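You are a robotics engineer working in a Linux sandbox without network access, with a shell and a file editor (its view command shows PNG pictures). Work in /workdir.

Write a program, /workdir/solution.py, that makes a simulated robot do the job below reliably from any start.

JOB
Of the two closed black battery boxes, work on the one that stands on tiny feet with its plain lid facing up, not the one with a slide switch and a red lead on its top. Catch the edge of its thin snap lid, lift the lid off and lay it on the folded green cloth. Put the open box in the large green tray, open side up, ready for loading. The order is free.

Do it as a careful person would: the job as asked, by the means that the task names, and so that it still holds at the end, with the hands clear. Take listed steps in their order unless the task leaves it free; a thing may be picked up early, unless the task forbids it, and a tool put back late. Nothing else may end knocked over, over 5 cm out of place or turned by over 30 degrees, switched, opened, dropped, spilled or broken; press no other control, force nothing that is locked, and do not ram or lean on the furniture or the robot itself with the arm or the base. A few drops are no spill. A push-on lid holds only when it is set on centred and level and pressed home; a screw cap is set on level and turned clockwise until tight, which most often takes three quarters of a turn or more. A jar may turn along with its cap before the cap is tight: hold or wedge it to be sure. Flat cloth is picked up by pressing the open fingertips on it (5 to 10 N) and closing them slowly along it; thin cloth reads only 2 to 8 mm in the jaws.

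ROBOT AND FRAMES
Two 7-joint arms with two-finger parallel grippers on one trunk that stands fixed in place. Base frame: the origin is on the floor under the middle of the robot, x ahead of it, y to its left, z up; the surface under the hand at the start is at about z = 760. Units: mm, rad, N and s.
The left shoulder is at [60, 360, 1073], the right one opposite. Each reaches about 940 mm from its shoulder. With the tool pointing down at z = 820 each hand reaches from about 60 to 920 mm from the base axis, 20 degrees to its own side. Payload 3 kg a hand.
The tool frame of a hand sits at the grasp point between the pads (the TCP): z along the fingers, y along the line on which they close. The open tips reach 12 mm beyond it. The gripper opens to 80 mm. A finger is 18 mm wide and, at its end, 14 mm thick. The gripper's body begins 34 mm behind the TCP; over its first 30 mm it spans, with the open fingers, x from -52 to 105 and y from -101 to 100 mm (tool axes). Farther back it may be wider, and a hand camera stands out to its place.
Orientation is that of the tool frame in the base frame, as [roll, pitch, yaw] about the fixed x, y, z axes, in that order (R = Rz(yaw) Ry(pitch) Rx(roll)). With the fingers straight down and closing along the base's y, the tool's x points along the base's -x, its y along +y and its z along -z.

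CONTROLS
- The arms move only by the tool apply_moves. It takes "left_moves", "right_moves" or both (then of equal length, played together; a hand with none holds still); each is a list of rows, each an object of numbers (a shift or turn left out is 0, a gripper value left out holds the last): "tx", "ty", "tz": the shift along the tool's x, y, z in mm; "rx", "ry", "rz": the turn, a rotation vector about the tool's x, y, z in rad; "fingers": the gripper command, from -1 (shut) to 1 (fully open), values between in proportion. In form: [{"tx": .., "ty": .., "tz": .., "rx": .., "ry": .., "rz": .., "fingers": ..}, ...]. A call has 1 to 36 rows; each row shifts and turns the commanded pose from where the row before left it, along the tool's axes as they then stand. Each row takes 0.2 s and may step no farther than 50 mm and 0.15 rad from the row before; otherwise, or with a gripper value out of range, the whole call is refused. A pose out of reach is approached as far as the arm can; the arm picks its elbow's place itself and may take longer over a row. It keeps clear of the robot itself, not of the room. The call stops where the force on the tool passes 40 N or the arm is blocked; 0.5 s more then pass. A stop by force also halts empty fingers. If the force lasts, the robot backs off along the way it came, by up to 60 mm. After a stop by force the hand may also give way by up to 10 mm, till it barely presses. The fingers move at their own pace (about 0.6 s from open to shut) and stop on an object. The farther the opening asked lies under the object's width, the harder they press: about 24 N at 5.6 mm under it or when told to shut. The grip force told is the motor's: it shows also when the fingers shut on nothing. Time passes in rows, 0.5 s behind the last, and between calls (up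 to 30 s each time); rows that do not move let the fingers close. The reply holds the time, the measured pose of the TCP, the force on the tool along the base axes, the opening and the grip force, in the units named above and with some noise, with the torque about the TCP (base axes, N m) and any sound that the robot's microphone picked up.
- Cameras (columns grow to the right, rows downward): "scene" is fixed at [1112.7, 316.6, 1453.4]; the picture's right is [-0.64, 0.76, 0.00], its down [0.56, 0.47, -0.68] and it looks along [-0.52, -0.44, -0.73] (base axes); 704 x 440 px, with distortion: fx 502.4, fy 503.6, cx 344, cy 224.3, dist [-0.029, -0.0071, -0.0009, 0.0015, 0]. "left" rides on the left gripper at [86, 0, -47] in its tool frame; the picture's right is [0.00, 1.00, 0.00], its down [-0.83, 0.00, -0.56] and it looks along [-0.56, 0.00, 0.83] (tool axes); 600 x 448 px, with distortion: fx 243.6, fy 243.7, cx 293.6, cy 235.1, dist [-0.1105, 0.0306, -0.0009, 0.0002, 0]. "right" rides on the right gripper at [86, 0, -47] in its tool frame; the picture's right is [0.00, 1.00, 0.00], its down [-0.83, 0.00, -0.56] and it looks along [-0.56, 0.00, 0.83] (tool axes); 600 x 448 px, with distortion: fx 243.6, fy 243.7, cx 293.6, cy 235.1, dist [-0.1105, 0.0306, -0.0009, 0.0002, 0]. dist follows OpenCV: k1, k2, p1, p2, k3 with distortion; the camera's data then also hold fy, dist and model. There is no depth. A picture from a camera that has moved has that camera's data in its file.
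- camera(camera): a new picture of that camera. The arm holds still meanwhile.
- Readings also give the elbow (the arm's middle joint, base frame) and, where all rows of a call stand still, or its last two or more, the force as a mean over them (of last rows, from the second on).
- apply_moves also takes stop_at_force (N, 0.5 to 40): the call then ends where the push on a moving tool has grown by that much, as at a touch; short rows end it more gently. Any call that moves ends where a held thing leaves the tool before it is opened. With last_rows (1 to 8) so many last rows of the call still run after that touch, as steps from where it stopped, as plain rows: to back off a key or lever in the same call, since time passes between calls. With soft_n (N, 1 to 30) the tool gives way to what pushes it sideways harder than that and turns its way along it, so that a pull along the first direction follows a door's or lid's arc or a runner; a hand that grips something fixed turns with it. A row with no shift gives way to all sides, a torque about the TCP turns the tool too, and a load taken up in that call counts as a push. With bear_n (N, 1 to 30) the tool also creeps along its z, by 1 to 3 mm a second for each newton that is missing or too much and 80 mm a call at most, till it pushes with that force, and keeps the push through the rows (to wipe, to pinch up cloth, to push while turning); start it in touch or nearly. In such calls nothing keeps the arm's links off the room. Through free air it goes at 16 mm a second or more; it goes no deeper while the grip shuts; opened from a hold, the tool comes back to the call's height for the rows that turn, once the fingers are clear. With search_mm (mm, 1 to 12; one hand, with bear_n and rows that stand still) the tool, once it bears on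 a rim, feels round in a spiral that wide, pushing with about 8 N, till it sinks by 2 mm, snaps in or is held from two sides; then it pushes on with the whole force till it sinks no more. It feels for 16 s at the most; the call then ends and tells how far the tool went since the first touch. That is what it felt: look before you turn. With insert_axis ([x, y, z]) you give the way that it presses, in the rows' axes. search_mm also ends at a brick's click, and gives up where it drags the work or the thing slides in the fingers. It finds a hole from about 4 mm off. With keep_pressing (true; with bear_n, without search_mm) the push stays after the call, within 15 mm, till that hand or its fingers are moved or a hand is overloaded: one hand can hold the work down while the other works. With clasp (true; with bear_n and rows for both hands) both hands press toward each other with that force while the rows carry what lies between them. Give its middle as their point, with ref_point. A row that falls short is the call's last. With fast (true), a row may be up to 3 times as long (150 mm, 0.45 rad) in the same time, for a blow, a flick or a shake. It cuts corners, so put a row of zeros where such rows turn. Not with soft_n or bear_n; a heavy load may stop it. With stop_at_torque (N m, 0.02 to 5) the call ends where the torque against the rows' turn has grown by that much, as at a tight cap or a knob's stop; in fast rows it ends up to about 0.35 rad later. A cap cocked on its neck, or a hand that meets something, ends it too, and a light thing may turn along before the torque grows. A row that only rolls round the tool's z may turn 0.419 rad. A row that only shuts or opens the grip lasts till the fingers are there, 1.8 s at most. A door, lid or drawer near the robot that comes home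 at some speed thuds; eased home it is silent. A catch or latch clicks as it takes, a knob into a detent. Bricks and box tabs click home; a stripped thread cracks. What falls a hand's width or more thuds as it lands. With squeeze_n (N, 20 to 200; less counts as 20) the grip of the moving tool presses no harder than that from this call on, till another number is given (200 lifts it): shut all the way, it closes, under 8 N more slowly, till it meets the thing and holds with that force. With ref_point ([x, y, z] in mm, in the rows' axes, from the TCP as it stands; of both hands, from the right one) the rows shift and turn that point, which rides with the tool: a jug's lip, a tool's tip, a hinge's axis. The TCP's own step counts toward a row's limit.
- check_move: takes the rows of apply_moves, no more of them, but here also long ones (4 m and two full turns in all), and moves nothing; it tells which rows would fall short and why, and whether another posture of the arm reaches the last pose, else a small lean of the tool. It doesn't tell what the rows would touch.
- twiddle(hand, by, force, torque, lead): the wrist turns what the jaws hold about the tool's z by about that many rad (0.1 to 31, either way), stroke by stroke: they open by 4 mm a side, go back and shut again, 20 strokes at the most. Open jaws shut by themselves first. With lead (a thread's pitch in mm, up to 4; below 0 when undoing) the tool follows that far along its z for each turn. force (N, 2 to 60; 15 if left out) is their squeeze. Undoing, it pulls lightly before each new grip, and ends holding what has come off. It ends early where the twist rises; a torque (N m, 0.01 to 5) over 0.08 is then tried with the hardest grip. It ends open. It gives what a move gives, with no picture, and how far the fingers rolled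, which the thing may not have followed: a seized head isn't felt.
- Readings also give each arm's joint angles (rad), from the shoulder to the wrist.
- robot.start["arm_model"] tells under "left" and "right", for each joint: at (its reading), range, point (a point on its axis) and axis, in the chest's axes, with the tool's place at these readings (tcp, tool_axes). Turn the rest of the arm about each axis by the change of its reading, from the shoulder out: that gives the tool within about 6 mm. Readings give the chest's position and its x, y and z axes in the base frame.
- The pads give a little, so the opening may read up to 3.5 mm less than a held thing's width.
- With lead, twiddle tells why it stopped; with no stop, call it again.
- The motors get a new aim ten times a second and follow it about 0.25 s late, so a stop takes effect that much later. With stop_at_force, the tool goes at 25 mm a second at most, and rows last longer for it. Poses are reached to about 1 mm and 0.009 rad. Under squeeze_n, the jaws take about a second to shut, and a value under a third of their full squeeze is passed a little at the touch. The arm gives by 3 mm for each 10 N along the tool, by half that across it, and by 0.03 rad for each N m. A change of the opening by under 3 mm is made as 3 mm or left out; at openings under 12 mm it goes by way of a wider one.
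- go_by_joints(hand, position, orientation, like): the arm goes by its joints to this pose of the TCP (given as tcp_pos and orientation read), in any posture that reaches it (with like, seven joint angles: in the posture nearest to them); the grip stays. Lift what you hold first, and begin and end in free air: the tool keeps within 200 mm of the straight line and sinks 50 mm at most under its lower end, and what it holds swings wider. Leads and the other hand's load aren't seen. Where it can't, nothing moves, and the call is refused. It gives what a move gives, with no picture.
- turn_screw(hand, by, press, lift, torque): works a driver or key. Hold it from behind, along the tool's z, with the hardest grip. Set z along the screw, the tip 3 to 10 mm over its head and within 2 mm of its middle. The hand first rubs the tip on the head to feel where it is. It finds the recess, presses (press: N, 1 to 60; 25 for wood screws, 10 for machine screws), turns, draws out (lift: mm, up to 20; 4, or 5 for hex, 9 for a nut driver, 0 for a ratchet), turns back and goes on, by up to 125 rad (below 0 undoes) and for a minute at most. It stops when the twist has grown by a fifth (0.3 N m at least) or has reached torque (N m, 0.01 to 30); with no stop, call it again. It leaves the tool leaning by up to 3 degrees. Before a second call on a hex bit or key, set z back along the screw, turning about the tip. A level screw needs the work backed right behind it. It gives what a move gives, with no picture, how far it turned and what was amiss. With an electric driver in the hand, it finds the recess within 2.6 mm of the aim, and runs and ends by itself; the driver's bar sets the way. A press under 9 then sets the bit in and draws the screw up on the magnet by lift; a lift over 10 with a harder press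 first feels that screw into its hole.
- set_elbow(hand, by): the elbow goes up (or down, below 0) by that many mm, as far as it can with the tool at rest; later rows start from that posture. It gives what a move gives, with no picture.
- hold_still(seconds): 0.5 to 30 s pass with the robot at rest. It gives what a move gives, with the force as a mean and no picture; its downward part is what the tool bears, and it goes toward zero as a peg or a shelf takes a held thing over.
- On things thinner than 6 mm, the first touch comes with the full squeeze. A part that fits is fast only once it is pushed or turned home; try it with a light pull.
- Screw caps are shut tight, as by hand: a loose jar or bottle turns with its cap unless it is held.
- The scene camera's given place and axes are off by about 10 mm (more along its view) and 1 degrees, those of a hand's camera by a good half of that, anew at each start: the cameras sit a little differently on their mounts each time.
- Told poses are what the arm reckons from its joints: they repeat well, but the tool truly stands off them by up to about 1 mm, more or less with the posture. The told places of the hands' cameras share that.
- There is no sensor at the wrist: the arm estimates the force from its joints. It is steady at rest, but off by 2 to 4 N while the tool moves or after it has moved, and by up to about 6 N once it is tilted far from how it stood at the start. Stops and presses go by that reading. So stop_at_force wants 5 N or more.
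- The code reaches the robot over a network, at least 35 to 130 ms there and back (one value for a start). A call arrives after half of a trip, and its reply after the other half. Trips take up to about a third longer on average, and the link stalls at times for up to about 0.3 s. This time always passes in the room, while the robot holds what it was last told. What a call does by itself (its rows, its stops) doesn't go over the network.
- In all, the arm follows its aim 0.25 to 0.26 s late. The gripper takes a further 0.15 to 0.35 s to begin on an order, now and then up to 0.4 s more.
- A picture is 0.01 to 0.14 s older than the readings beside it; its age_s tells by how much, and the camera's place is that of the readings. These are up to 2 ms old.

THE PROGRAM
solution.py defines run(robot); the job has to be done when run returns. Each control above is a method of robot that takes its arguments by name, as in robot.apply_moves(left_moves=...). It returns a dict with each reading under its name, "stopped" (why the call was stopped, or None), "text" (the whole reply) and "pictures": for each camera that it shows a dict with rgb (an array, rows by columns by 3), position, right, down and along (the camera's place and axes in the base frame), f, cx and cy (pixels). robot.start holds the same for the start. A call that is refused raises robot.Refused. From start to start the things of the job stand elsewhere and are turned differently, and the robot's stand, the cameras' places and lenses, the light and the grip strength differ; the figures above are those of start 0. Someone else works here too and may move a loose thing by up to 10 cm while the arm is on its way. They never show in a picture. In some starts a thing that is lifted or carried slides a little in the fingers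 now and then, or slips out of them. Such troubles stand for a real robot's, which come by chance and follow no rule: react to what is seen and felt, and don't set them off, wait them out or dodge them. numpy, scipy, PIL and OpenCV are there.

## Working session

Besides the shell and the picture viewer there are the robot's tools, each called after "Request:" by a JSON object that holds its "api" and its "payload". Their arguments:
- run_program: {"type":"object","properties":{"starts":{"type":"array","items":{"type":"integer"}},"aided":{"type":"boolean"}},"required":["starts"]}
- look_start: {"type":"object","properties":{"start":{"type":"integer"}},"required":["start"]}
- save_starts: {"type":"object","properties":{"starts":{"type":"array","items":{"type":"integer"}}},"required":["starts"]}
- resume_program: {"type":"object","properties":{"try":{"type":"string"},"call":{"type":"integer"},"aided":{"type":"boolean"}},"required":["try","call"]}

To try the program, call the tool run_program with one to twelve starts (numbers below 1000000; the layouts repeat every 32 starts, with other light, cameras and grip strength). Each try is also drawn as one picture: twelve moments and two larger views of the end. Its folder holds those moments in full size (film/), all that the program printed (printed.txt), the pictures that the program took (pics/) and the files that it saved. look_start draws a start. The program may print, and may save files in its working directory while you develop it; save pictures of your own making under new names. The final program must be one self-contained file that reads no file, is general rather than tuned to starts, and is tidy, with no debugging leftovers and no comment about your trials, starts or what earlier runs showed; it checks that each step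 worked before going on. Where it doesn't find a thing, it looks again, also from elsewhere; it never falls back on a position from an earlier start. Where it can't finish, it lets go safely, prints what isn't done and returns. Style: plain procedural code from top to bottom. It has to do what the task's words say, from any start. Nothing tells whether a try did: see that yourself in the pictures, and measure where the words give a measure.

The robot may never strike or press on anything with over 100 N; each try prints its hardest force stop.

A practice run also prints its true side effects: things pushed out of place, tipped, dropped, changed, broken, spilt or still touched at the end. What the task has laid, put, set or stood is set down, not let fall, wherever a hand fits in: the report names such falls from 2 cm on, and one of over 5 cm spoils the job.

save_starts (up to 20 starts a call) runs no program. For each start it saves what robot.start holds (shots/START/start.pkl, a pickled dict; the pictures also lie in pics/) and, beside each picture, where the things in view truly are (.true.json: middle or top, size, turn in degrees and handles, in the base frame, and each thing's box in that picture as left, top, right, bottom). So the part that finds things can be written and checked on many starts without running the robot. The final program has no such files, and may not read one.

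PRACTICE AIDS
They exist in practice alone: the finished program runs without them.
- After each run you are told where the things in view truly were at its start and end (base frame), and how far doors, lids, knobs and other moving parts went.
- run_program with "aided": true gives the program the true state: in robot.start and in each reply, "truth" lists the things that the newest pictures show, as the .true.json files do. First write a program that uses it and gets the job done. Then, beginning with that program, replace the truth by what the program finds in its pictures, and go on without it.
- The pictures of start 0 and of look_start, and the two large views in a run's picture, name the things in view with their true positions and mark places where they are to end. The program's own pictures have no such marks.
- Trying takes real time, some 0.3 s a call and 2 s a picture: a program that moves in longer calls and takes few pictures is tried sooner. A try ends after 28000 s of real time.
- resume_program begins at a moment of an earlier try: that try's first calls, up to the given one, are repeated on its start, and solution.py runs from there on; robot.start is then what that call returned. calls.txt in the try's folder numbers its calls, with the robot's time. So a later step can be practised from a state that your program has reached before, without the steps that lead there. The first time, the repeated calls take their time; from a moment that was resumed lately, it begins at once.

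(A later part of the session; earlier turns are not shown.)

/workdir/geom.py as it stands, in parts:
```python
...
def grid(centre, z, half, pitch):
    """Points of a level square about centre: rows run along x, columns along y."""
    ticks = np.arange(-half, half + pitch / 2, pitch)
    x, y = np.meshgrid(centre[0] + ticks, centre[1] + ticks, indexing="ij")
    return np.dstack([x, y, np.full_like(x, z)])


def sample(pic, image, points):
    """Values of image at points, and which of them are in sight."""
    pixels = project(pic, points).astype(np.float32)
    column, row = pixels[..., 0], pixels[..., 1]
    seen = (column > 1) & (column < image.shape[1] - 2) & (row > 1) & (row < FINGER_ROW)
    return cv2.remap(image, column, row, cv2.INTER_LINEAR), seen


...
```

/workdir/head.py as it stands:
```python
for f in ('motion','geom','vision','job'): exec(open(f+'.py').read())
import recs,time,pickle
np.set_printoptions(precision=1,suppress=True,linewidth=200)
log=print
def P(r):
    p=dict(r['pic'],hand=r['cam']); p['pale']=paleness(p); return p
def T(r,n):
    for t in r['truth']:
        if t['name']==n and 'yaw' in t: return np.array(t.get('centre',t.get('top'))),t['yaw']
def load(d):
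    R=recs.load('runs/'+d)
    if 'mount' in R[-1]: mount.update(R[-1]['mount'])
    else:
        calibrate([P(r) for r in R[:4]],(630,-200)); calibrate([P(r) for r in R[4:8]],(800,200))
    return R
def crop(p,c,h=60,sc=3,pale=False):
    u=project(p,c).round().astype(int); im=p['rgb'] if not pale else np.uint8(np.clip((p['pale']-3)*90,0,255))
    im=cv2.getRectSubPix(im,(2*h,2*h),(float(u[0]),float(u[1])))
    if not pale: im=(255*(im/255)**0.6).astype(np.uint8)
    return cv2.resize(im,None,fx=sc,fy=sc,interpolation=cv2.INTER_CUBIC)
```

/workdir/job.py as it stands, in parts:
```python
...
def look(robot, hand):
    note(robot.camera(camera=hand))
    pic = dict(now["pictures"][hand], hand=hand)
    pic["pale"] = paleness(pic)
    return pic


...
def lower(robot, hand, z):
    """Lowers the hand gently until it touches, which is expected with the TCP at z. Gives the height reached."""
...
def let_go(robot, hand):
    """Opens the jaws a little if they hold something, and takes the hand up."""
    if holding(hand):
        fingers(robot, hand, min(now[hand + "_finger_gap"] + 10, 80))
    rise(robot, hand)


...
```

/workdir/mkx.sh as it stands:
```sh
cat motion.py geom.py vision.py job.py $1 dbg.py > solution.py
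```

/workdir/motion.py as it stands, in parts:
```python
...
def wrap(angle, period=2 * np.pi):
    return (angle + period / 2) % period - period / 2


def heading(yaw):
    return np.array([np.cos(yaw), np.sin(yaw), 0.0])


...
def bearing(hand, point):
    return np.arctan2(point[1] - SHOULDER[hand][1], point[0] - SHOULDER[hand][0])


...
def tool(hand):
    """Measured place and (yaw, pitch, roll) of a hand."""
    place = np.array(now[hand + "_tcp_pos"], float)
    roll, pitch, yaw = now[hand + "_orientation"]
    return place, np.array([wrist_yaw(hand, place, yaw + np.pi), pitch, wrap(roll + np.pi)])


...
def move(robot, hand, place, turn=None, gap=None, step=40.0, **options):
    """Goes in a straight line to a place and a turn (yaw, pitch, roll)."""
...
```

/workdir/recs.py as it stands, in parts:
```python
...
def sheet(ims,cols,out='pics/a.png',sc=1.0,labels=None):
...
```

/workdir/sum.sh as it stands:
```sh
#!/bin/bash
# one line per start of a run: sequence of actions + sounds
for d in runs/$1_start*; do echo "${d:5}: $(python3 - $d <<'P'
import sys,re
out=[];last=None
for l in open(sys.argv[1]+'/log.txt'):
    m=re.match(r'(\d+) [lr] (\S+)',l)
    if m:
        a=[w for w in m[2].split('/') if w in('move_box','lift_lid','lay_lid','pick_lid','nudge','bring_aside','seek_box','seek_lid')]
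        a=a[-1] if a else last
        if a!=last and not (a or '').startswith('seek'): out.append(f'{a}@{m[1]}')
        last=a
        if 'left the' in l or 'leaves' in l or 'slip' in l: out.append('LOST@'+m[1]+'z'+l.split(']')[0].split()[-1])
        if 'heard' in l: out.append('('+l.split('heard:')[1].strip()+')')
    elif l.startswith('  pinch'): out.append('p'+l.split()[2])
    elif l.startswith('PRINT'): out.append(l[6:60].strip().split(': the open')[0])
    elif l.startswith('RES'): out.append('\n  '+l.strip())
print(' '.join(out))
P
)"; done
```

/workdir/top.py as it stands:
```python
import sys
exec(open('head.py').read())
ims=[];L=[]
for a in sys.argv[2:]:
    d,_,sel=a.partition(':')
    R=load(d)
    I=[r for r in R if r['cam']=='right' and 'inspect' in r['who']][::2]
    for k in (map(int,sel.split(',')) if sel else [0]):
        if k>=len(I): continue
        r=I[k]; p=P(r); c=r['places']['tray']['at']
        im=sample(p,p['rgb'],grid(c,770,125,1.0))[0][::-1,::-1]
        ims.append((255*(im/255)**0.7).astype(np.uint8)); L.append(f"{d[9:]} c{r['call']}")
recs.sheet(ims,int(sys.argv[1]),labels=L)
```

Request:
{"api": "run_program", "payload": {"starts": [61,62,57,56,60,31,32,33,34,35], "aided": true}}

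```text
start 61: the program ran to its end; ended at 144 s after 86 calls; force stops 0; side effects: none; picture: runs/031_start61/film.png
truly, at the start (base frame, mm): footed battery box middle [814.0, 73.0, 770.0], turned -94.0 degrees; folded cleaning cloth middle [651.0, -453.0, 770.0], turned -93.0 degrees; kit tray top [607.0, -196.0, 763.0], turned 94.0 degrees; kit tray middle [607.0, -196.0, 775.0], turned 94.0 degrees; pliers middle [643.0, 708.0, 768.0], turned -85.0 degrees; red button cap middle [823.0, -323.0, 773.0], slid to -0.0 (shut 0.0, open 0.0); green button cap middle [831.0, -343.0, 773.0], slid to -0.0 (shut 0.0, open 0.0); buttons tray middle [840.0, -350.0, 767.0], turned -90.0 degrees; white button cap middle [848.0, -375.0, 773.0], slid to -0.0 (shut 0.0, open 0.0); blue button cap middle [853.0, -328.0, 773.0], slid to -0.0 (shut 0.0, open 0.0); propeller middle [508.0, -616.0, 804.0], turned to 0.0 degrees (shut 0.0, open 360.0); lamp module middle [600.0, -610.0, 775.0], turned -90.0 degrees; motor module middle [500.0, -610.0, 780.0], turned -90.0 degrees; black probe lead middle [699.0, 540.0, 766.0]; insulating tape middle [840.0, -480.0, 769.0], turned -90.0 degrees; voltmeter module middle [700.0, -610.0, 771.0], turned -90.0 degrees
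truly, at the end (base frame, mm): footed battery box middle [605.0, -150.0, 771.0], turned 175.0 degrees; folded cleaning cloth middle [651.0, -453.0, 770.0], turned -93.0 degrees; kit tray top [607.0, -196.0, 763.0], turned 94.0 degrees; propeller middle [508.0, -616.0, 804.0], turned to 0.0 degrees (shut 0.0, open 360.0); motor module middle [500.0, -610.0, 780.0], turned -90.0 degrees; footed battery box lid middle [653.0, -450.0, 781.0], turned 174.0 degrees; lamp module middle [600.0, -610.0, 775.0], turned -90.0 degrees; alkaline battery middle [698.0, 203.0, 768.0], turned 3.0 degrees; alkaline battery middle [698.0, 189.0, 768.0], turned 3.0 degrees; red probe lead middle [699.0, 479.0, 766.0]; purple nine volt battery middle [697.0, 166.0, 769.0], turned -89.0 degrees; voltmeter module middle [700.0, -610.0, 771.0], turned -90.0 degrees; microphone board middle [747.0, 201.0, 766.0], turned -90.0 degrees; line sensor middle [782.0, 268.0, 765.0], turned -83.0 degrees; red probe middle [782.0, 448.0, 765.0], turned -90.0 degrees; black probe lead middle [699.0, 540.0, 766.0]
truly, parts that move: red button cap slides from 0 (shut) to 0 (open) mm: -0 at the start, -0 to -0 on the way, -0 at the end; green button cap slides from 0 (shut) to 0 (open) mm: -0 at the start, -0 to -0 on the way, -0 at the end; white button cap slides from 0 (shut) to 0 (open) mm: -0 at the start, -0 to -0 on the way, -0 at the end; blue button cap slides from 0 (shut) to 0 (open) mm: -0 at the start, -0 to -0 on the way, -0 at the end; propeller turns from 0 (shut) to 360 (open) degrees: 0 at the start, 0 to 0 on the way, 0 at the end; yellow button cap slides from 0 (shut) to 0 (open) mm: -0 at the start, -0 to -0 on the way, -0 at the end; flat battery box switch slides from -3 (shut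) to 0 (open) mm: -0 at the start, -0 to -0 on the way, -0 at the end
Done: the open box stands in the tray and its lid lies on the cloth.

start 62: the program ran to its end; ended at 142 s after 88 calls; force stops 0; side effects: none; picture: runs/031_start62/film.png
truly, at the start (base frame, mm): footed battery box middle [864.0, 73.0, 770.0], turned -94.0 degrees; folded cleaning cloth middle [660.0, -418.0, 770.0], turned -86.0 degrees; kit tray top [633.0, -190.0, 763.0], turned -90.0 degrees; kit tray middle [633.0, -190.0, 775.0], turned -90.0 degrees; red jumper wire middle [715.0, 262.0, 762.0]; black jumper wire middle [720.0, 303.0, 762.0]; red jumper wire middle [729.0, 264.0, 762.0]; black jumper pin middle [713.0, 347.0, 763.0], turned 99.0 degrees; orange jumper wire middle [736.0, 304.0, 762.0]; alkaline battery middle [748.0, 203.0, 768.0], turned 3.0 degrees; green jumper wire middle [742.0, 308.0, 762.0]; alkaline battery middle [748.0, 189.0, 768.0], turned 3.0 degrees; white jumper wire middle [748.0, 303.0, 762.0]; orange jumper pin middle [734.0, 351.0, 763.0], turned 94.0 degrees; purple nine volt battery middle [747.0, 166.0, 769.0], turned -89.0 degrees; blue jumper wire middle [755.0, 308.0, 762.0]
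truly, at the end (base frame, mm): footed battery box middle [625.0, -153.0, 774.0], turned 160.0 degrees; folded cleaning cloth middle [660.0, -418.0, 770.0], turned -86.0 degrees; kit tray top [633.0, -190.0, 763.0], turned -90.0 degrees; propeller middle [558.0, -616.0, 804.0], turned to 0.0 degrees (shut 0.0, open 360.0); motor module middle [550.0, -610.0, 780.0], turned -90.0 degrees; footed battery box lid middle [659.0, -418.0, 781.0], turned 176.0 degrees; lamp module middle [650.0, -610.0, 775.0], turned -90.0 degrees; black jumper pin middle [713.0, 347.0, 763.0], turned 99.0 degrees; black jumper wire middle [720.0, 303.0, 762.0]; red jumper wire middle [715.0, 262.0, 762.0]; orange jumper pin middle [734.0, 351.0, 763.0], turned 94.0 degrees; orange jumper wire middle [736.0, 304.0, 762.0]; red jumper wire middle [729.0, 264.0, 762.0]; green jumper wire middle [742.0, 308.0, 762.0]; green jumper pin middle [747.0, 354.0, 763.0], turned 81.0 degrees; white jumper wire middle [748.0, 303.0, 762.0]
truly, parts that move: propeller turns from 0 (shut) to 360 (open) degrees: 0 at the start, 0 to 0 on the way, 0 at the end; yellow button cap slides from 0 (shut) to 0 (open) mm: -0 at the start, -0 to -0 on the way, -0 at the end; flat battery box switch slides from -3 (shut) to 0 (open) mm: -0 at the start, -0 to -0 on the way, -0 at the end; red button cap slides from 0 (shut) to 0 (open) mm: -0 at the start, -0 to -0 on the way, -0 at the end; green button cap slides from 0 (shut) to 0 (open) mm: -0 at the start, -0 to -0 on the way, -0 at the end; blue button cap slides from 0 (shut) to 0 (open) mm: -0 at the start, -0 to -0 on the way, -0 at the end; white button cap slides from 0 (shut) to 0 (open) mm: -0 at the start, -0 to -0 on the way, -0 at the end
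Done: the open box stands in the tray and its lid lies on the cloth.

start 57: the program ran to its end; ended at 130 s after 81 calls; force stops 0; side effects: none; picture: runs/031_start57/film.png
truly, at the start (base frame, mm): footed battery box middle [814.0, 123.0, 770.0], turned -94.0 degrees; folded cleaning cloth middle [653.0, -385.0, 770.0], turned -62.0 degrees; kit tray top [617.0, -128.0, 763.0], turned -109.0 degrees; purple nine volt battery middle [697.0, 216.0, 769.0], turned -89.0 degrees; alkaline battery middle [698.0, 239.0, 768.0], turned 3.0 degrees; alkaline battery middle [698.0, 253.0, 768.0], turned 3.0 degrees; red jumper wire middle [665.0, 312.0, 762.0]; kit tray middle [617.0, -128.0, 775.0], turned -109.0 degrees; black jumper pin middle [680.0, 310.0, 763.0], turned -73.0 degrees; red battery lead middle [715.0, 152.0, 771.0]; red jumper wire middle [679.0, 314.0, 762.0]; black battery lead middle [717.0, 154.0, 770.0]; orange jumper pin middle [687.0, 306.0, 763.0], turned -91.0 degrees; barrel plug middle [700.0, 103.0, 766.0], turned 105.0 degrees; white jumper pin middle [698.0, 306.0, 763.0], turned -79.0 degrees; black jumper wire middle [670.0, 353.0, 762.0]
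truly, at the end (base frame, mm): footed battery box middle [598.0, -164.0, 772.0], turned -91.0 degrees; folded cleaning cloth middle [653.0, -385.0, 770.0], turned -62.0 degrees; kit tray top [617.0, -128.0, 763.0], turned -109.0 degrees; propeller middle [508.0, -566.0, 804.0], turned to 0.0 degrees (shut 0.0, open 360.0); motor module middle [500.0, -560.0, 780.0], turned -90.0 degrees; lamp module middle [600.0, -560.0, 775.0], turned -90.0 degrees; red jumper wire middle [665.0, 312.0, 762.0]; red jumper pin middle [652.0, 277.0, 763.0], turned 162.0 degrees; black jumper wire middle [670.0, 353.0, 762.0]; black jumper pin middle [680.0, 310.0, 763.0], turned -73.0 degrees; red jumper wire middle [679.0, 314.0, 762.0]; red jumper pin middle [666.0, 251.0, 763.0], turned -80.0 degrees; orange jumper pin middle [687.0, 306.0, 763.0], turned -91.0 degrees; white jumper pin middle [698.0, 306.0, 763.0], turned -79.0 degrees; blue jumper pin middle [701.0, 312.0, 763.0], turned -77.0 degrees; alkaline battery middle [698.0, 253.0, 768.0], turned 3.0 degrees
truly, parts that move: red button cap slides from 0 (shut) to 0 (open) mm: -0 at the start, -0 to -0 on the way, -0 at the end; green button cap slides from 0 (shut) to 0 (open) mm: -0 at the start, -0 to -0 on the way, -0 at the end; blue button cap slides from 0 (shut) to 0 (open) mm: -0 at the start, -0 to -0 on the way, -0 at the end; propeller turns from 0 (shut) to 360 (open) degrees: 0 at the start, 0 to 0 on the way, 0 at the end; yellow button cap slides from 0 (shut) to 0 (open) mm: -0 at the start, -0 to -0 on the way, -0 at the end; flat battery box switch slides from -3 (shut) to 0 (open) mm: -0 at the start, -0 to -0 on the way, -0 at the end; white button cap slides from 0 (shut) to 0 (open) mm: -0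 at the start, -0 to -0 on the way, -0 at the end
Done: the open box stands in the tray and its lid lies on the cloth.

start 56: the program ran to its end; ended at 132 s after 84 calls; force stops 0; side effects: none; picture: runs/031_start56/film.png
truly, at the start (base frame, mm): footed battery box middle [814.0, 123.0, 770.0], turned -94.0 degrees; folded cleaning cloth middle [583.0, -399.0, 770.0], turned -171.0 degrees; kit tray top [698.0, -115.0, 763.0], turned -172.0 degrees; purple nine volt battery middle [697.0, 216.0, 769.0], turned -89.0 degrees; alkaline battery middle [698.0, 239.0, 768.0], turned 3.0 degrees; alkaline battery middle [698.0, 253.0, 768.0], turned 3.0 degrees; red jumper wire middle [665.0, 312.0, 762.0]; red battery lead middle [715.0, 152.0, 771.0]; black battery lead middle [717.0, 154.0, 770.0]; black jumper pin middle [680.0, 310.0, 763.0], turned -73.0 degrees; red jumper wire middle [679.0, 314.0, 762.0]; barrel plug middle [700.0, 103.0, 766.0], turned 115.0 degrees; orange jumper pin middle [687.0, 306.0, 763.0], turned -91.0 degrees; green jumper pin middle [692.0, 312.0, 763.0], turned -82.0 degrees; white jumper pin middle [698.0, 306.0, 763.0], turned -79.0 degrees; yellow jumper pin middle [709.0, 295.0, 763.0], turned -73.0 degrees
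truly, at the end (base frame, mm): footed battery box middle [654.0, -116.0, 772.0], turned -97.0 degrees; folded cleaning cloth middle [583.0, -399.0, 770.0], turned -171.0 degrees; kit tray top [698.0, -115.0, 763.0], turned -172.0 degrees; propeller middle [508.0, -566.0, 804.0], turned to 0.0 degrees (shut 0.0, open 360.0); motor module middle [500.0, -560.0, 780.0], turned -90.0 degrees; lamp module middle [600.0, -560.0, 775.0], turned -90.0 degrees; footed battery box lid middle [583.0, -397.0, 781.0], turned -97.0 degrees; red jumper wire middle [665.0, 312.0, 762.0]; red jumper pin middle [652.0, 277.0, 763.0], turned 162.0 degrees; black jumper wire middle [670.0, 353.0, 762.0]; black jumper pin middle [680.0, 310.0, 763.0], turned -73.0 degrees; red jumper wire middle [679.0, 314.0, 762.0]; red jumper pin middle [666.0, 251.0, 763.0], turned -80.0 degrees; orange jumper pin middle [687.0, 306.0, 763.0], turned -91.0 degrees; green jumper pin middle [692.0, 312.0, 763.0], turned -82.0 degrees; white jumper pin middle [698.0, 306.0, 763.0], turned -79.0 degrees
truly, parts that move: red button cap slides from 0 (shut) to 0 (open) mm: -0 at the start, -0 to -0 on the way, -0 at the end; green button cap slides from 0 (shut) to 0 (open) mm: -0 at the start, -0 to -0 on the way, -0 at the end; blue button cap slides from 0 (shut) to 0 (open) mm: -0 at the start, -0 to -0 on the way, -0 at the end; white button cap slides from 0 (shut) to 0 (open) mm: -0 at the start, -0 to -0 on the way, -0 at the end; propeller turns from 0 (shut) to 360 (open) degrees: 0 at the start, 0 to 0 on the way, 0 at the end; yellow button cap slides from 0 (shut) to 0 (open) mm: -0 at the start, -0 to -0 on the way, -0 at the end; flat battery box switch slides from -3 (shut) to 0 (open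) mm: -0 at the start, -0 to -0 on the way, -0 at the end
Done: the open box stands in the tray and its lid lies on the cloth.

start 60: the program ran to its end; ended at 204 s after 128 calls; force stops 0; side effects: none; picture: runs/031_start60/film.png
truly, at the start (base frame, mm): footed battery box middle [864.0, 73.0, 770.0], turned -94.0 degrees; folded cleaning cloth middle [656.0, -447.0, 770.0], turned -116.0 degrees; kit tray top [689.0, -171.0, 763.0], turned -27.0 degrees; alkaline battery middle [748.0, 203.0, 768.0], turned 3.0 degrees; alkaline battery middle [748.0, 189.0, 768.0], turned 3.0 degrees; purple nine volt battery middle [747.0, 166.0, 769.0], turned -89.0 degrees; red jumper wire middle [715.0, 262.0, 762.0]; red jumper wire middle [729.0, 264.0, 762.0]; orange jumper pin middle [737.0, 256.0, 763.0], turned -91.0 degrees; black jumper wire middle [720.0, 303.0, 762.0]; orange jumper wire middle [736.0, 304.0, 762.0]; red battery lead middle [765.0, 102.0, 771.0]; black battery lead middle [767.0, 104.0, 770.0]; microphone board middle [797.0, 200.0, 766.0], turned -90.0 degrees; green jumper wire middle [742.0, 308.0, 762.0]; white jumper wire middle [748.0, 303.0, 762.0]
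truly, at the end (base frame, mm): footed battery box middle [666.0, -130.0, 772.0], turned -144.0 degrees; folded cleaning cloth middle [656.0, -447.0, 770.0], turned -116.0 degrees; kit tray top [690.0, -170.0, 763.0], turned -27.0 degrees; propeller middle [558.0, -616.0, 804.0], turned to 0.0 degrees (shut 0.0, open 360.0); motor module middle [550.0, -610.0, 780.0], turned -90.0 degrees; footed battery box lid middle [655.0, -450.0, 781.0], turned -126.0 degrees; lamp module middle [650.0, -610.0, 775.0], turned -90.0 degrees; red jumper wire middle [729.0, 264.0, 762.0]; alkaline battery middle [748.0, 203.0, 768.0], turned 3.0 degrees; alkaline battery middle [748.0, 189.0, 768.0], turned 3.0 degrees; red probe lead middle [749.0, 479.0, 766.0]; purple nine volt battery middle [747.0, 166.0, 769.0], turned -89.0 degrees; voltmeter module middle [750.0, -610.0, 771.0], turned -90.0 degrees; microphone board middle [797.0, 200.0, 766.0], turned -90.0 degrees; black probe lead middle [749.0, 540.0, 766.0]; line sensor middle [832.0, 268.0, 765.0], turned -83.0 degrees
truly, parts that move: propeller turns from 0 (shut) to 360 (open) degrees: 0 at the start, 0 to 0 on the way, 0 at the end; yellow button cap slides from 0 (shut) to 0 (open) mm: -0 at the start, -0 to -0 on the way, -0 at the end; flat battery box switch slides from -3 (shut) to 0 (open) mm: -0 at the start, -0 to -0 on the way, -0 at the end; red button cap slides from 0 (shut) to 0 (open) mm: -0 at the start, -0 to -0 on the way, -0 at the end; green button cap slides from 0 (shut) to 0 (open) mm: -0 at the start, -0 to -0 on the way, -0 at the end; blue button cap slides from 0 (shut) to 0 (open) mm: -0 at the start, -0 to -0 on the way, -0 at the end; white button cap slides from 0 (shut) to 0 (open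) mm: -0 at the start, -0 to -0 on the way, -0 at the end
Done: the open box stands in the tray and its lid lies on the cloth.

start 31: the program ran to its end; ended at 497 s after 308 calls; force stops 0; side effects: none; picture: runs/031_start31/film.png
truly, at the start (base frame, mm): footed battery box middle [814.0, 173.0, 770.0], turned -94.0 degrees; folded cleaning cloth middle [646.0, -319.0, 770.0], turned 94.0 degrees; kit tray top [583.0, -90.0, 763.0], turned -90.0 degrees; purple nine volt battery middle [697.0, 266.0, 769.0], turned -89.0 degrees; red battery lead middle [715.0, 202.0, 771.0]; alkaline battery middle [698.0, 289.0, 768.0], turned 3.0 degrees; barrel plug middle [700.0, 153.0, 766.0], turned 107.0 degrees; black battery lead middle [717.0, 204.0, 770.0]; kit tray middle [583.0, -90.0, 775.0], turned -90.0 degrees; alkaline battery middle [698.0, 303.0, 768.0], turned 3.0 degrees; red jumper wire middle [665.0, 362.0, 762.0]; flat battery box lid middle [739.0, 227.0, 762.0], turned 86.0 degrees; nine volt holder middle [734.0, 175.0, 771.0], turned -99.0 degrees; red jumper wire middle [679.0, 364.0, 762.0]; flat battery box middle [739.0, 227.0, 771.0], turned 86.0 degrees; black holder lead middle [744.0, 144.0, 764.0]
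truly, at the end (base frame, mm): footed battery box middle [561.0, -35.0, 771.0], turned -157.0 degrees; folded cleaning cloth middle [646.0, -319.0, 770.0], turned 94.0 degrees; kit tray top [594.0, -85.0, 763.0], turned -92.0 degrees; propeller middle [508.0, -516.0, 804.0], turned to 0.0 degrees (shut 0.0, open 360.0); motor module middle [500.0, -510.0, 780.0], turned -90.0 degrees; lamp module middle [600.0, -510.0, 775.0], turned -90.0 degrees; alkaline battery middle [698.0, 303.0, 768.0], turned 3.0 degrees; alkaline battery middle [698.0, 289.0, 768.0], turned 3.0 degrees; purple nine volt battery middle [697.0, 266.0, 769.0], turned -89.0 degrees; voltmeter module middle [700.0, -510.0, 771.0], turned -90.0 degrees; red battery lead middle [715.0, 202.0, 771.0]; microphone board middle [747.0, 301.0, 766.0], turned -90.0 degrees; black battery lead middle [717.0, 204.0, 770.0]; flat battery box middle [740.0, 227.0, 771.0], turned 86.0 degrees; digit display middle [777.0, 301.0, 767.0], turned -93.0 degrees; gas sensor middle [770.0, 252.0, 769.0], turned -92.0 degrees
truly, parts that move: red button cap slides from 0 (shut) to 0 (open) mm: -0 at the start, -0 to -0 on the way, -0 at the end; green button cap slides from 0 (shut) to 0 (open) mm: -0 at the start, -0 to -0 on the way, -0 at the end; blue button cap slides from 0 (shut) to 0 (open) mm: -0 at the start, -0 to -0 on the way, -0 at the end; white button cap slides from 0 (shut) to 0 (open) mm: -0 at the start, -0 to -0 on the way, -0 at the end; propeller turns from 0 (shut) to 360 (open) degrees: 0 at the start, 0 to 0 on the way, 0 at the end; yellow button cap slides from 0 (shut) to 0 (open) mm: -0 at the start, -0 to -0 on the way, -0 at the end; flat battery box switch slides from -3 (shut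) to 0 (open) mm: -0 at the start, -0 to -0 on the way, -0 at the end
Not done: too many tries

start 32: the program ran to its end; ended at 155 s after 99 calls; force stops 0; side effects: none; picture: runs/031_start32/film.png
truly, at the start (base frame, mm): footed battery box middle [864.0, 123.0, 770.0], turned -94.0 degrees; folded cleaning cloth middle [658.0, -371.0, 770.0], turned -149.0 degrees; kit tray top [716.0, -119.0, 762.0], turned 2.0 degrees; kit tray middle [716.0, -119.0, 774.0], turned 2.0 degrees; propeller middle [558.0, -566.0, 804.0], turned to 0.0 degrees (shut 0.0, open 360.0); motor module middle [550.0, -560.0, 780.0], turned -90.0 degrees; purple nine volt battery middle [747.0, 216.0, 769.0], turned -89.0 degrees; alkaline battery middle [748.0, 239.0, 768.0], turned 3.0 degrees; red jumper wire middle [715.0, 312.0, 762.0]; alkaline battery middle [748.0, 253.0, 768.0], turned 3.0 degrees; red battery lead middle [765.0, 152.0, 771.0]; barrel plug middle [750.0, 103.0, 766.0], turned 123.0 degrees; black battery lead middle [767.0, 154.0, 770.0]; red jumper wire middle [729.0, 314.0, 762.0]; lamp module middle [650.0, -560.0, 775.0], turned -90.0 degrees; black jumper wire middle [720.0, 353.0, 762.0]
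truly, at the end (base frame, mm): footed battery box middle [671.0, -117.0, 772.0], turned -105.0 degrees; folded cleaning cloth middle [658.0, -371.0, 770.0], turned -149.0 degrees; kit tray top [716.0, -119.0, 762.0], turned 2.0 degrees; propeller middle [558.0, -566.0, 804.0], turned to 0.0 degrees (shut 0.0, open 360.0); motor module middle [550.0, -560.0, 780.0], turned -90.0 degrees; lamp module middle [650.0, -560.0, 775.0], turned -90.0 degrees; red jumper pin middle [702.0, 277.0, 763.0], turned 162.0 degrees; red jumper wire middle [715.0, 312.0, 762.0]; footed battery box lid middle [658.0, -370.0, 781.0], turned -106.0 degrees; red jumper pin middle [716.0, 251.0, 763.0], turned -80.0 degrees; red jumper wire middle [729.0, 314.0, 762.0]; alkaline battery middle [748.0, 253.0, 768.0], turned 3.0 degrees; alkaline battery middle [748.0, 239.0, 768.0], turned 3.0 degrees; purple nine volt battery middle [747.0, 216.0, 769.0], turned -89.0 degrees; voltmeter module middle [750.0, -560.0, 771.0], turned -90.0 degrees; microphone board middle [797.0, 250.0, 766.0], turned -90.0 degrees
truly, parts that move: propeller turns from 0 (shut) to 360 (open) degrees: 0 at the start, 0 to 0 on the way, 0 at the end; red button cap slides from 0 (shut) to 0 (open) mm: -0 at the start, -0 to -0 on the way, -0 at the end; green button cap slides from 0 (shut) to 0 (open) mm: -0 at the start, -0 to -0 on the way, -0 at the end; blue button cap slides from 0 (shut) to 0 (open) mm: -0 at the start, -0 to -0 on the way, -0 at the end; white button cap slides from 0 (shut) to 0 (open) mm: -0 at the start, -0 to -0 on the way, -0 at the end; yellow button cap slides from 0 (shut) to 0 (open) mm: -0 at the start, -0 to -0 on the way, -0 at the end; flat battery box switch slides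 from -3 (shut) to 0 (open) mm: -0 at the start, -0 to -0 on the way, -0 at the end
Done: the open box stands in the tray and its lid lies on the cloth.

start 33: the program ran to its end; ended at 139 s after 88 calls; force stops 0; side effects: none; picture: runs/031_start33/film.png
truly, at the start (base frame, mm): footed battery box middle [814.0, 123.0, 770.0], turned -94.0 degrees; folded cleaning cloth middle [651.0, -384.0, 770.0], turned 9.0 degrees; kit tray top [688.0, -105.0, 763.0], turned -3.0 degrees; kit tray middle [688.0, -105.0, 775.0], turned -3.0 degrees; red jumper pin middle [652.0, 277.0, 763.0], turned 162.0 degrees; purple nine volt battery middle [697.0, 216.0, 769.0], turned -89.0 degrees; alkaline battery middle [698.0, 239.0, 768.0], turned 3.0 degrees; alkaline battery middle [698.0, 253.0, 768.0], turned 3.0 degrees; red battery lead middle [715.0, 152.0, 771.0]; red jumper wire middle [665.0, 312.0, 762.0]; black battery lead middle [717.0, 154.0, 770.0]; red button cap middle [823.0, -273.0, 773.0], slid to -0.0 (shut 0.0, open 0.0); barrel plug middle [700.0, 103.0, 766.0], turned 107.0 degrees; black jumper pin middle [680.0, 310.0, 763.0], turned -73.0 degrees; red jumper wire middle [679.0, 314.0, 762.0]; green button cap middle [831.0, -293.0, 773.0], slid to -0.0 (shut 0.0, open 0.0)
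truly, at the end (base frame, mm): footed battery box middle [643.0, -96.0, 772.0], turned -111.0 degrees; folded cleaning cloth middle [651.0, -384.0, 770.0], turned 9.0 degrees; kit tray top [688.0, -105.0, 763.0], turned -3.0 degrees; propeller middle [508.0, -566.0, 804.0], turned to 0.0 degrees (shut 0.0, open 360.0); motor module middle [500.0, -560.0, 780.0], turned -90.0 degrees; lamp module middle [600.0, -560.0, 775.0], turned -90.0 degrees; red jumper pin middle [650.0, 371.0, 763.0], turned 106.0 degrees; red jumper wire middle [665.0, 312.0, 762.0]; red jumper pin middle [652.0, 277.0, 763.0], turned 162.0 degrees; black jumper wire middle [670.0, 353.0, 762.0]; black jumper pin middle [680.0, 310.0, 763.0], turned -73.0 degrees; red jumper wire middle [679.0, 314.0, 762.0]; red jumper pin middle [666.0, 251.0, 763.0], turned -80.0 degrees; orange jumper pin middle [687.0, 306.0, 763.0], turned -91.0 degrees; orange jumper wire middle [686.0, 354.0, 762.0]; green jumper pin middle [692.0, 312.0, 763.0], turned -82.0 degrees
truly, parts that move: red button cap slides from 0 (shut) to 0 (open) mm: -0 at the start, -0 to -0 on the way, -0 at the end; green button cap slides from 0 (shut) to 0 (open) mm: -0 at the start, -0 to -0 on the way, -0 at the end; blue button cap slides from 0 (shut) to 0 (open) mm: -0 at the start, -0 to -0 on the way, -0 at the end; white button cap slides from 0 (shut) to 0 (open) mm: -0 at the start, -0 to -0 on the way, -0 at the end; propeller turns from 0 (shut) to 360 (open) degrees: 0 at the start, 0 to 0 on the way, 0 at the end; yellow button cap slides from 0 (shut) to 0 (open) mm: -0 at the start, -0 to -0 on the way, -0 at the end; flat battery box switch slides from -3 (shut) to 0 (open) mm: -0 at the start, -0 to -0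 on the way, -0 at the end; gas sensor trimmer turns from -120 (shut) to 120 (open) degrees: -0 at the start, -0 to -0 on the way, -0 at the end
Done: the open box stands in the tray and its lid lies on the cloth.

start 34: the program ran to its end; ended at 1133 s after 851 calls; force stops 0; side effects: none; picture: runs/031_start34/film.png
truly, at the start (base frame, mm): footed battery box middle [814.0, 123.0, 770.0], turned -94.0 degrees; folded cleaning cloth middle [627.0, -398.0, 770.0], turned 166.0 degrees; kit tray top [583.0, -140.0, 763.0], turned -90.0 degrees; red jumper wire middle [665.0, 312.0, 762.0]; red jumper wire middle [679.0, 314.0, 762.0]; black jumper wire middle [670.0, 353.0, 762.0]; alkaline battery middle [698.0, 253.0, 768.0], turned 3.0 degrees; orange jumper wire middle [686.0, 354.0, 762.0]; kit tray middle [583.0, -140.0, 775.0], turned -90.0 degrees; alkaline battery middle [698.0, 239.0, 768.0], turned 3.0 degrees; green jumper wire middle [692.0, 358.0, 762.0]; white jumper wire middle [698.0, 353.0, 762.0]; purple nine volt battery middle [697.0, 216.0, 769.0], turned -89.0 degrees; blue jumper wire middle [705.0, 358.0, 762.0]; yellow jumper wire middle [711.0, 348.0, 762.0]; microphone board middle [747.0, 251.0, 766.0], turned -90.0 degrees
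truly, at the end (base frame, mm): footed battery box middle [588.0, -103.0, 772.0], turned 174.0 degrees; folded cleaning cloth middle [627.0, -398.0, 770.0], turned 166.0 degrees; kit tray top [585.0, -140.0, 763.0], turned -90.0 degrees; propeller middle [508.0, -566.0, 804.0], turned to 0.0 degrees (shut 0.0, open 360.0); motor module middle [500.0, -560.0, 780.0], turned -90.0 degrees; lamp module middle [600.0, -560.0, 775.0], turned -90.0 degrees; red jumper wire middle [665.0, 312.0, 762.0]; footed battery box lid middle [626.0, -397.0, 781.0], turned 173.0 degrees; red jumper wire middle [679.0, 314.0, 762.0]; alkaline battery middle [698.0, 253.0, 768.0], turned 3.0 degrees; yellow jumper wire middle [711.0, 348.0, 762.0]; alkaline battery middle [698.0, 239.0, 768.0], turned 3.0 degrees; purple nine volt battery middle [697.0, 216.0, 769.0], turned -89.0 degrees; voltmeter module middle [700.0, -560.0, 771.0], turned -90.0 degrees; microphone board middle [747.0, 251.0, 766.0], turned -90.0 degrees; line sensor middle [782.0, 318.0, 765.0], turned -83.0 degrees
truly, parts that move: red button cap slides from 0 (shut) to 0 (open) mm: -0 at the start, -0 to -0 on the way, -0 at the end; green button cap slides from 0 (shut) to 0 (open) mm: -0 at the start, -0 to -0 on the way, -0 at the end; blue button cap slides from 0 (shut) to 0 (open) mm: -0 at the start, -0 to -0 on the way, -0 at the end; propeller turns from 0 (shut) to 360 (open) degrees: 0 at the start, 0 to 0 on the way, 0 at the end; yellow button cap slides from 0 (shut) to 0 (open) mm: -0 at the start, -0 to -0 on the way, -0 at the end; flat battery box switch slides from -3 (shut) to 0 (open) mm: -0 at the start, -0 to -0 on the way, -0 at the end; white button cap slides from 0 (shut) to 0 (open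) mm: -0 at the start, -0 to -0 on the way, -0 at the end
Done: the open box stands in the tray and its lid lies on the cloth.

start 35: the program ran to its end; ended at 155 s after 90 calls; force stops 0; side effects: none; picture: runs/031_start35/film.png
truly, at the start (base frame, mm): footed battery box middle [814.0, 123.0, 770.0], turned -94.0 degrees; folded cleaning cloth middle [614.0, -336.0, 770.0], turned -121.0 degrees; kit tray top [651.0, -131.0, 762.0], turned -176.0 degrees; red jumper pin middle [652.0, 277.0, 763.0], turned 162.0 degrees; red jumper wire middle [665.0, 312.0, 762.0]; red jumper wire middle [679.0, 314.0, 762.0]; red jumper pin middle [666.0, 251.0, 763.0], turned -80.0 degrees; black jumper wire middle [670.0, 353.0, 762.0]; alkaline battery middle [698.0, 253.0, 768.0], turned 3.0 degrees; alkaline battery middle [698.0, 239.0, 768.0], turned 3.0 degrees; orange jumper wire middle [686.0, 354.0, 762.0]; green jumper wire middle [692.0, 358.0, 762.0]; white jumper wire middle [698.0, 353.0, 762.0]; purple nine volt battery middle [697.0, 216.0, 769.0], turned -89.0 degrees; blue jumper wire middle [705.0, 358.0, 762.0]; yellow jumper wire middle [711.0, 348.0, 762.0]
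truly, at the end (base frame, mm): footed battery box middle [605.0, -130.0, 772.0], turned -100.0 degrees; folded cleaning cloth middle [614.0, -336.0, 770.0], turned -121.0 degrees; kit tray top [651.0, -131.0, 762.0], turned -176.0 degrees; propeller middle [508.0, -566.0, 804.0], turned to 0.0 degrees (shut 0.0, open 360.0); motor module middle [500.0, -560.0, 780.0], turned -90.0 degrees; lamp module middle [600.0, -560.0, 775.0], turned -90.0 degrees; red jumper wire middle [665.0, 312.0, 762.0]; red jumper pin middle [652.0, 277.0, 763.0], turned 162.0 degrees; red jumper wire middle [679.0, 314.0, 762.0]; red jumper pin middle [666.0, 251.0, 763.0], turned -80.0 degrees; alkaline battery middle [698.0, 253.0, 768.0], turned 3.0 degrees; alkaline battery middle [698.0, 239.0, 768.0], turned 3.0 degrees; footed battery box lid middle [616.0, -335.0, 781.0], turned -101.0 degrees; purple nine volt battery middle [697.0, 216.0, 769.0], turned -89.0 degrees; voltmeter module middle [700.0, -560.0, 771.0], turned -90.0 degrees; microphone board middle [747.0, 251.0, 766.0], turned -90.0 degrees
truly, parts that move: propeller turns from 0 (shut) to 360 (open) degrees: 0 at the start, 0 to 0 on the way, 0 at the end; yellow button cap slides from 0 (shut) to 0 (open) mm: -0 at the start, -0 to -0 on the way, -0 at the end; flat battery box switch slides from -3 (shut) to 0 (open) mm: -0 at the start, -0 to -0 on the way, -0 at the end; red button cap slides from 0 (shut) to 0 (open) mm: -0 at the start, -0 to -0 on the way, -0 at the end; green button cap slides from 0 (shut) to 0 (open) mm: -0 at the start, -0 to -0 on the way, -0 at the end; blue button cap slides from 0 (shut) to 0 (open) mm: -0 at the start, -0 to -0 on the way, -0 at the end; white button cap slides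 from 0 (shut) to 0 (open) mm: -0 at the start, -0 to -0 on the way, -0 at the end
Done: the open box stands in the tray and its lid lies on the cloth.
```

```bash
cd /workdir; n=$(ls runs | tail -1 | cut -c1-3); ./sum.sh $n; python3 top.py 5 $(ls runs | grep ^$n)
```

```text
031_start31: move_box@22 (pop) lift_lid@46 p1.3 lay_lid@58 LOST@58z820.5 pick_lid@72 lay_lid@77 LOST@77z814.2 pick_lid@98 pick_lid@115 pick_lid@132 pick_lid@149 pick_lid@166 pick_lid@183 pick_lid@200 pick_lid@217 pick_lid@234 pick_lid@251 pick_lid@268 pick_lid@285 pick_lid@302 Not done: too many tries
031_start32: move_box@22 (pop) (snap) lift_lid@46 (pop) p2.1 p1.3 lay_lid@80 Done
031_start33: move_box@22 lift_lid@46 p2.1 (pop) p1.9 lay_lid@69 Done
031_start34: move_box@22 (pop) (snap) lift_lid@46 (pop) p2.1 (snap) p1.3 p1.9 p2.3 p2.7 p3.1 p2.0 p3.4 p1.7 p2.5 p2.9 p3.8 p4.3 lift_lid@177 p2.1 p1.9 p2.3 p2.7 p3.1 p2.0 p3.4 p1.7 p2.5 p2.9 p3.8 p4.3 lift_lid@309 p2.1 p1.9 p2.3 p2.7 p3.1 p2.0 p3.4 p1.7 p2.5 p2.9 p3.8 p4.3 lift_lid@413 p2.1 p1.9 p2.3 p2.7 p3.1 p2.0 p3.4 p1.7 p2.5 p2.9 p3.8 p4.3 lift_lid@536 p2.1 p1.9 p2.3 p2.7 p3.1 p2.0 p3.4 p1.7 p2.5 p2.9 p3.8 p4.3 lift_lid@629 p2.1 p1.9 p2.3 p2.7 p3.1 p2.0 p3.4 p1.7 p2.5 p2.9 p3.8 p4.3 lift_lid@727 p2.1 p1.9 p2.3 p2.7 p3.1 p2.0 p3.4 p1.7 p2.5 p2.9 p3.8 p4.3 lift_lid@816 p2.1 (pop) p1.9 lay_lid@832 Done
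031_start35: move_box@30 lift_lid@54 (pop) p2.1 lay_lid@71 Done
031_start56: move_box@22 lift_lid@46 (pop) p2.1 lay_lid@65 Done
031_start57: move_box@22 lift_lid@46 (pop) p2.1 lay_lid@62 Done
031_start60: move_box@22 LOST@28z819.5 move_box@34 (pop) lift_lid@58 p1.3 lift_lid@78 p1.3 lay_lid@90 LOST@90z820.6 pick_lid@104 lay_lid@109 Done
031_start61: move_box@22 (pop) lift_lid@46 p1.3 lay_lid@67 Done
031_start62: move_box@22 (pop) (snap) lift_lid@47 (pop) p2.1 p1.3 lay_lid@69 Done
```

View /workdir/pics/a.png

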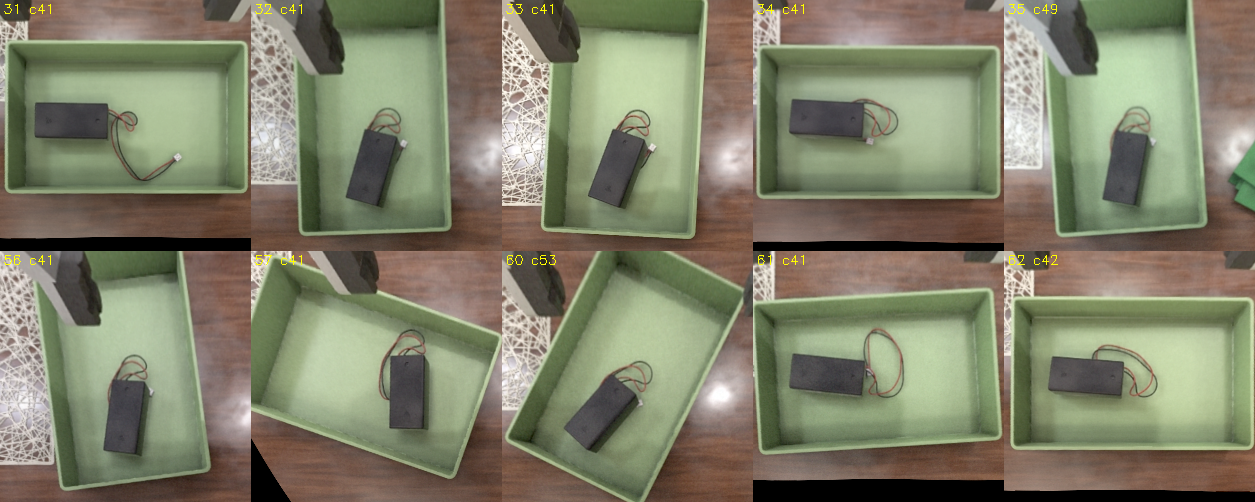

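```bash
cd /workdir
grep -E '^(3[0-6]) ' runs/031_start33/log.txt | cut -c1-140
cat > x6.py <<'E'

def prepare(robot): pass
def work(robot):
    h='left'
    p0,t=tool(h); turn=(t[0],t[1])
    r=robot.camera(camera='left')
    tray=[q for q in r['truth'] if q['name']=='kit tray' and 'centre' in q][0]
    c=np.array([*tray['centre'][:2],0.0]); a=np.radians(tray['yaw'])
    toward=bearing('left',c)+np.radians(25); along=toward+wrap(a-toward,np.pi)
    lead=t[0]-np.pi; shift=10*heading(turn[0])
    goal=c-40*heading(along)-8*heading(lead)+shift
    s=np.array([*p0[:2],0.0])
    move(robot,'right',[c[0]+10,c[1]-235,885],(np.radians(90),np.radians(28)))
    look(robot,'right')
    for f,z in [(0,895),(0.28,880),(0.56,865),(0.85,850),(0.9,835),(0.95,820),(1,805),(1,790)]:
        move(robot,h,s+f*(goal-s)+[0,0,z],turn,step=15)
        look(robot,'right')
    lower(robot,h,781); let_go(robot,h)
E
./mkx.sh x6.py
```

```text
30 l move_box/stand_in_tray/carry 52.9 [716.6, -82.1, 930.2] [3.138, -0.429, -0.328] [-1.1, -1.3, -1.1] g 32.5 41.0 
31 PIC 11 l move_box/stand_in_tray/carry ('box', [726, -85, 923], -109, 0) ('box lid', [726, -85, 932], -109, 0)
32 l move_box/stand_in_tray/<genexpr> 54.7 [716.7, -82.1, 895.7] [-3.14, -0.44, -0.328] [-1.5, -1.9, -1.5] g 32.5 40.9 
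33 l move_box/stand_in_tray/<genexpr> 56.9 [643.6, -91.1, 850.2] [-3.138, -0.435, -0.339] [-0.7, -0.6, -1.4] g 32.5 41.2 
34 l move_box/stand_in_tray/<genexpr> 58.7 [631.6, -93.6, 805.6] [3.14, -0.442, -0.335] [-1.0, -1.7, -0.2] g 32.5 40.8 
35 l move_box/lower 60.3 [631.9, -93.5, 791.8] [3.14, -0.442, -0.335] [-1.2, -2.2, -0.5] g 32.5 42.0 
36 l move_box/lower 63.4 [631.0, -94.1, 779.7] [3.135, -0.45, -0.333] [-1.2, -1.6, -0.2] g 32.5 40.9  the force on the tool changed by as mu
```

Request:
{"api": "resume_program", "payload": {"try": "031_start33", "call": 31, "aided": true}}

```text
start 33: the program ran to its end; ended at 85 s after 25 calls; force stops 0; side effects: none; picture: runs/032_start33/film.png
truly, at the start (base frame, mm): footed battery box middle [814.0, 123.0, 770.0], turned -94.0 degrees; folded cleaning cloth middle [651.0, -384.0, 770.0], turned 9.0 degrees; kit tray top [688.0, -105.0, 763.0], turned -3.0 degrees; kit tray middle [688.0, -105.0, 775.0], turned -3.0 degrees; red jumper pin middle [652.0, 277.0, 763.0], turned 162.0 degrees; purple nine volt battery middle [697.0, 216.0, 769.0], turned -89.0 degrees; alkaline battery middle [698.0, 239.0, 768.0], turned 3.0 degrees; alkaline battery middle [698.0, 253.0, 768.0], turned 3.0 degrees; red battery lead middle [715.0, 152.0, 771.0]; red jumper wire middle [665.0, 312.0, 762.0]; black battery lead middle [717.0, 154.0, 770.0]; red button cap middle [823.0, -273.0, 773.0], slid to -0.0 (shut 0.0, open 0.0); barrel plug middle [700.0, 103.0, 766.0], turned 107.0 degrees; black jumper pin middle [680.0, 310.0, 763.0], turned -73.0 degrees; red jumper wire middle [679.0, 314.0, 762.0]; green button cap middle [831.0, -293.0, 773.0], slid to -0.0 (shut 0.0, open 0.0)
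truly, at the end (base frame, mm): footed battery box middle [640.0, -100.0, 772.0], turned -109.0 degrees; folded cleaning cloth middle [651.0, -384.0, 770.0], turned 9.0 degrees; kit tray top [688.0, -105.0, 763.0], turned -3.0 degrees; propeller middle [508.0, -566.0, 804.0], turned to 0.0 degrees (shut 0.0, open 360.0); motor module middle [500.0, -560.0, 780.0], turned -90.0 degrees; lamp module middle [600.0, -560.0, 775.0], turned -90.0 degrees; red jumper pin middle [650.0, 371.0, 763.0], turned 106.0 degrees; red jumper wire middle [665.0, 312.0, 762.0]; red jumper pin middle [652.0, 277.0, 763.0], turned 162.0 degrees; black jumper wire middle [670.0, 353.0, 762.0]; black jumper pin middle [680.0, 310.0, 763.0], turned -73.0 degrees; red jumper wire middle [679.0, 314.0, 762.0]; red jumper pin middle [666.0, 251.0, 763.0], turned -80.0 degrees; orange jumper pin middle [687.0, 306.0, 763.0], turned -91.0 degrees; orange jumper wire middle [686.0, 354.0, 762.0]; green jumper pin middle [692.0, 312.0, 763.0], turned -82.0 degrees
truly, parts that move: red button cap slides from 0 (shut) to 0 (open) mm: -0 at the start, -0 to -0 on the way, -0 at the end; green button cap slides from 0 (shut) to 0 (open) mm: -0 at the start, -0 to -0 on the way, -0 at the end; blue button cap slides from 0 (shut) to 0 (open) mm: -0 at the start, -0 to -0 on the way, -0 at the end; white button cap slides from 0 (shut) to 0 (open) mm: -0 at the start, -0 to -0 on the way, -0 at the end; propeller turns from 0 (shut) to 360 (open) degrees: 0 at the start, 0 to 0 on the way, 0 at the end; yellow button cap slides from 0 (shut) to 0 (open) mm: -0 at the start, -0 to -0 on the way, -0 at the end
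Done: the open box stands in the tray and its lid lies on the cloth.
```

```bash
cd /workdir && cat > /tmp/a.py <<'E'
exec(open('head.py').read())
import glob
R=recs.load(sorted(glob.glob('runs/*'))[-1])
ims=[r['pic']['rgb'][20:290,170:420] for r in R if r['cam']=='right']
R0=load('031_start33'); p=P(R0[8])
im=sample(p,p['rgb'],grid((860,123),765,100,0.75))[0][::-1,::-1]
recs.sheet(ims+[im],5)
E
python3 /tmp/a.py
```

```text
(no output)
```

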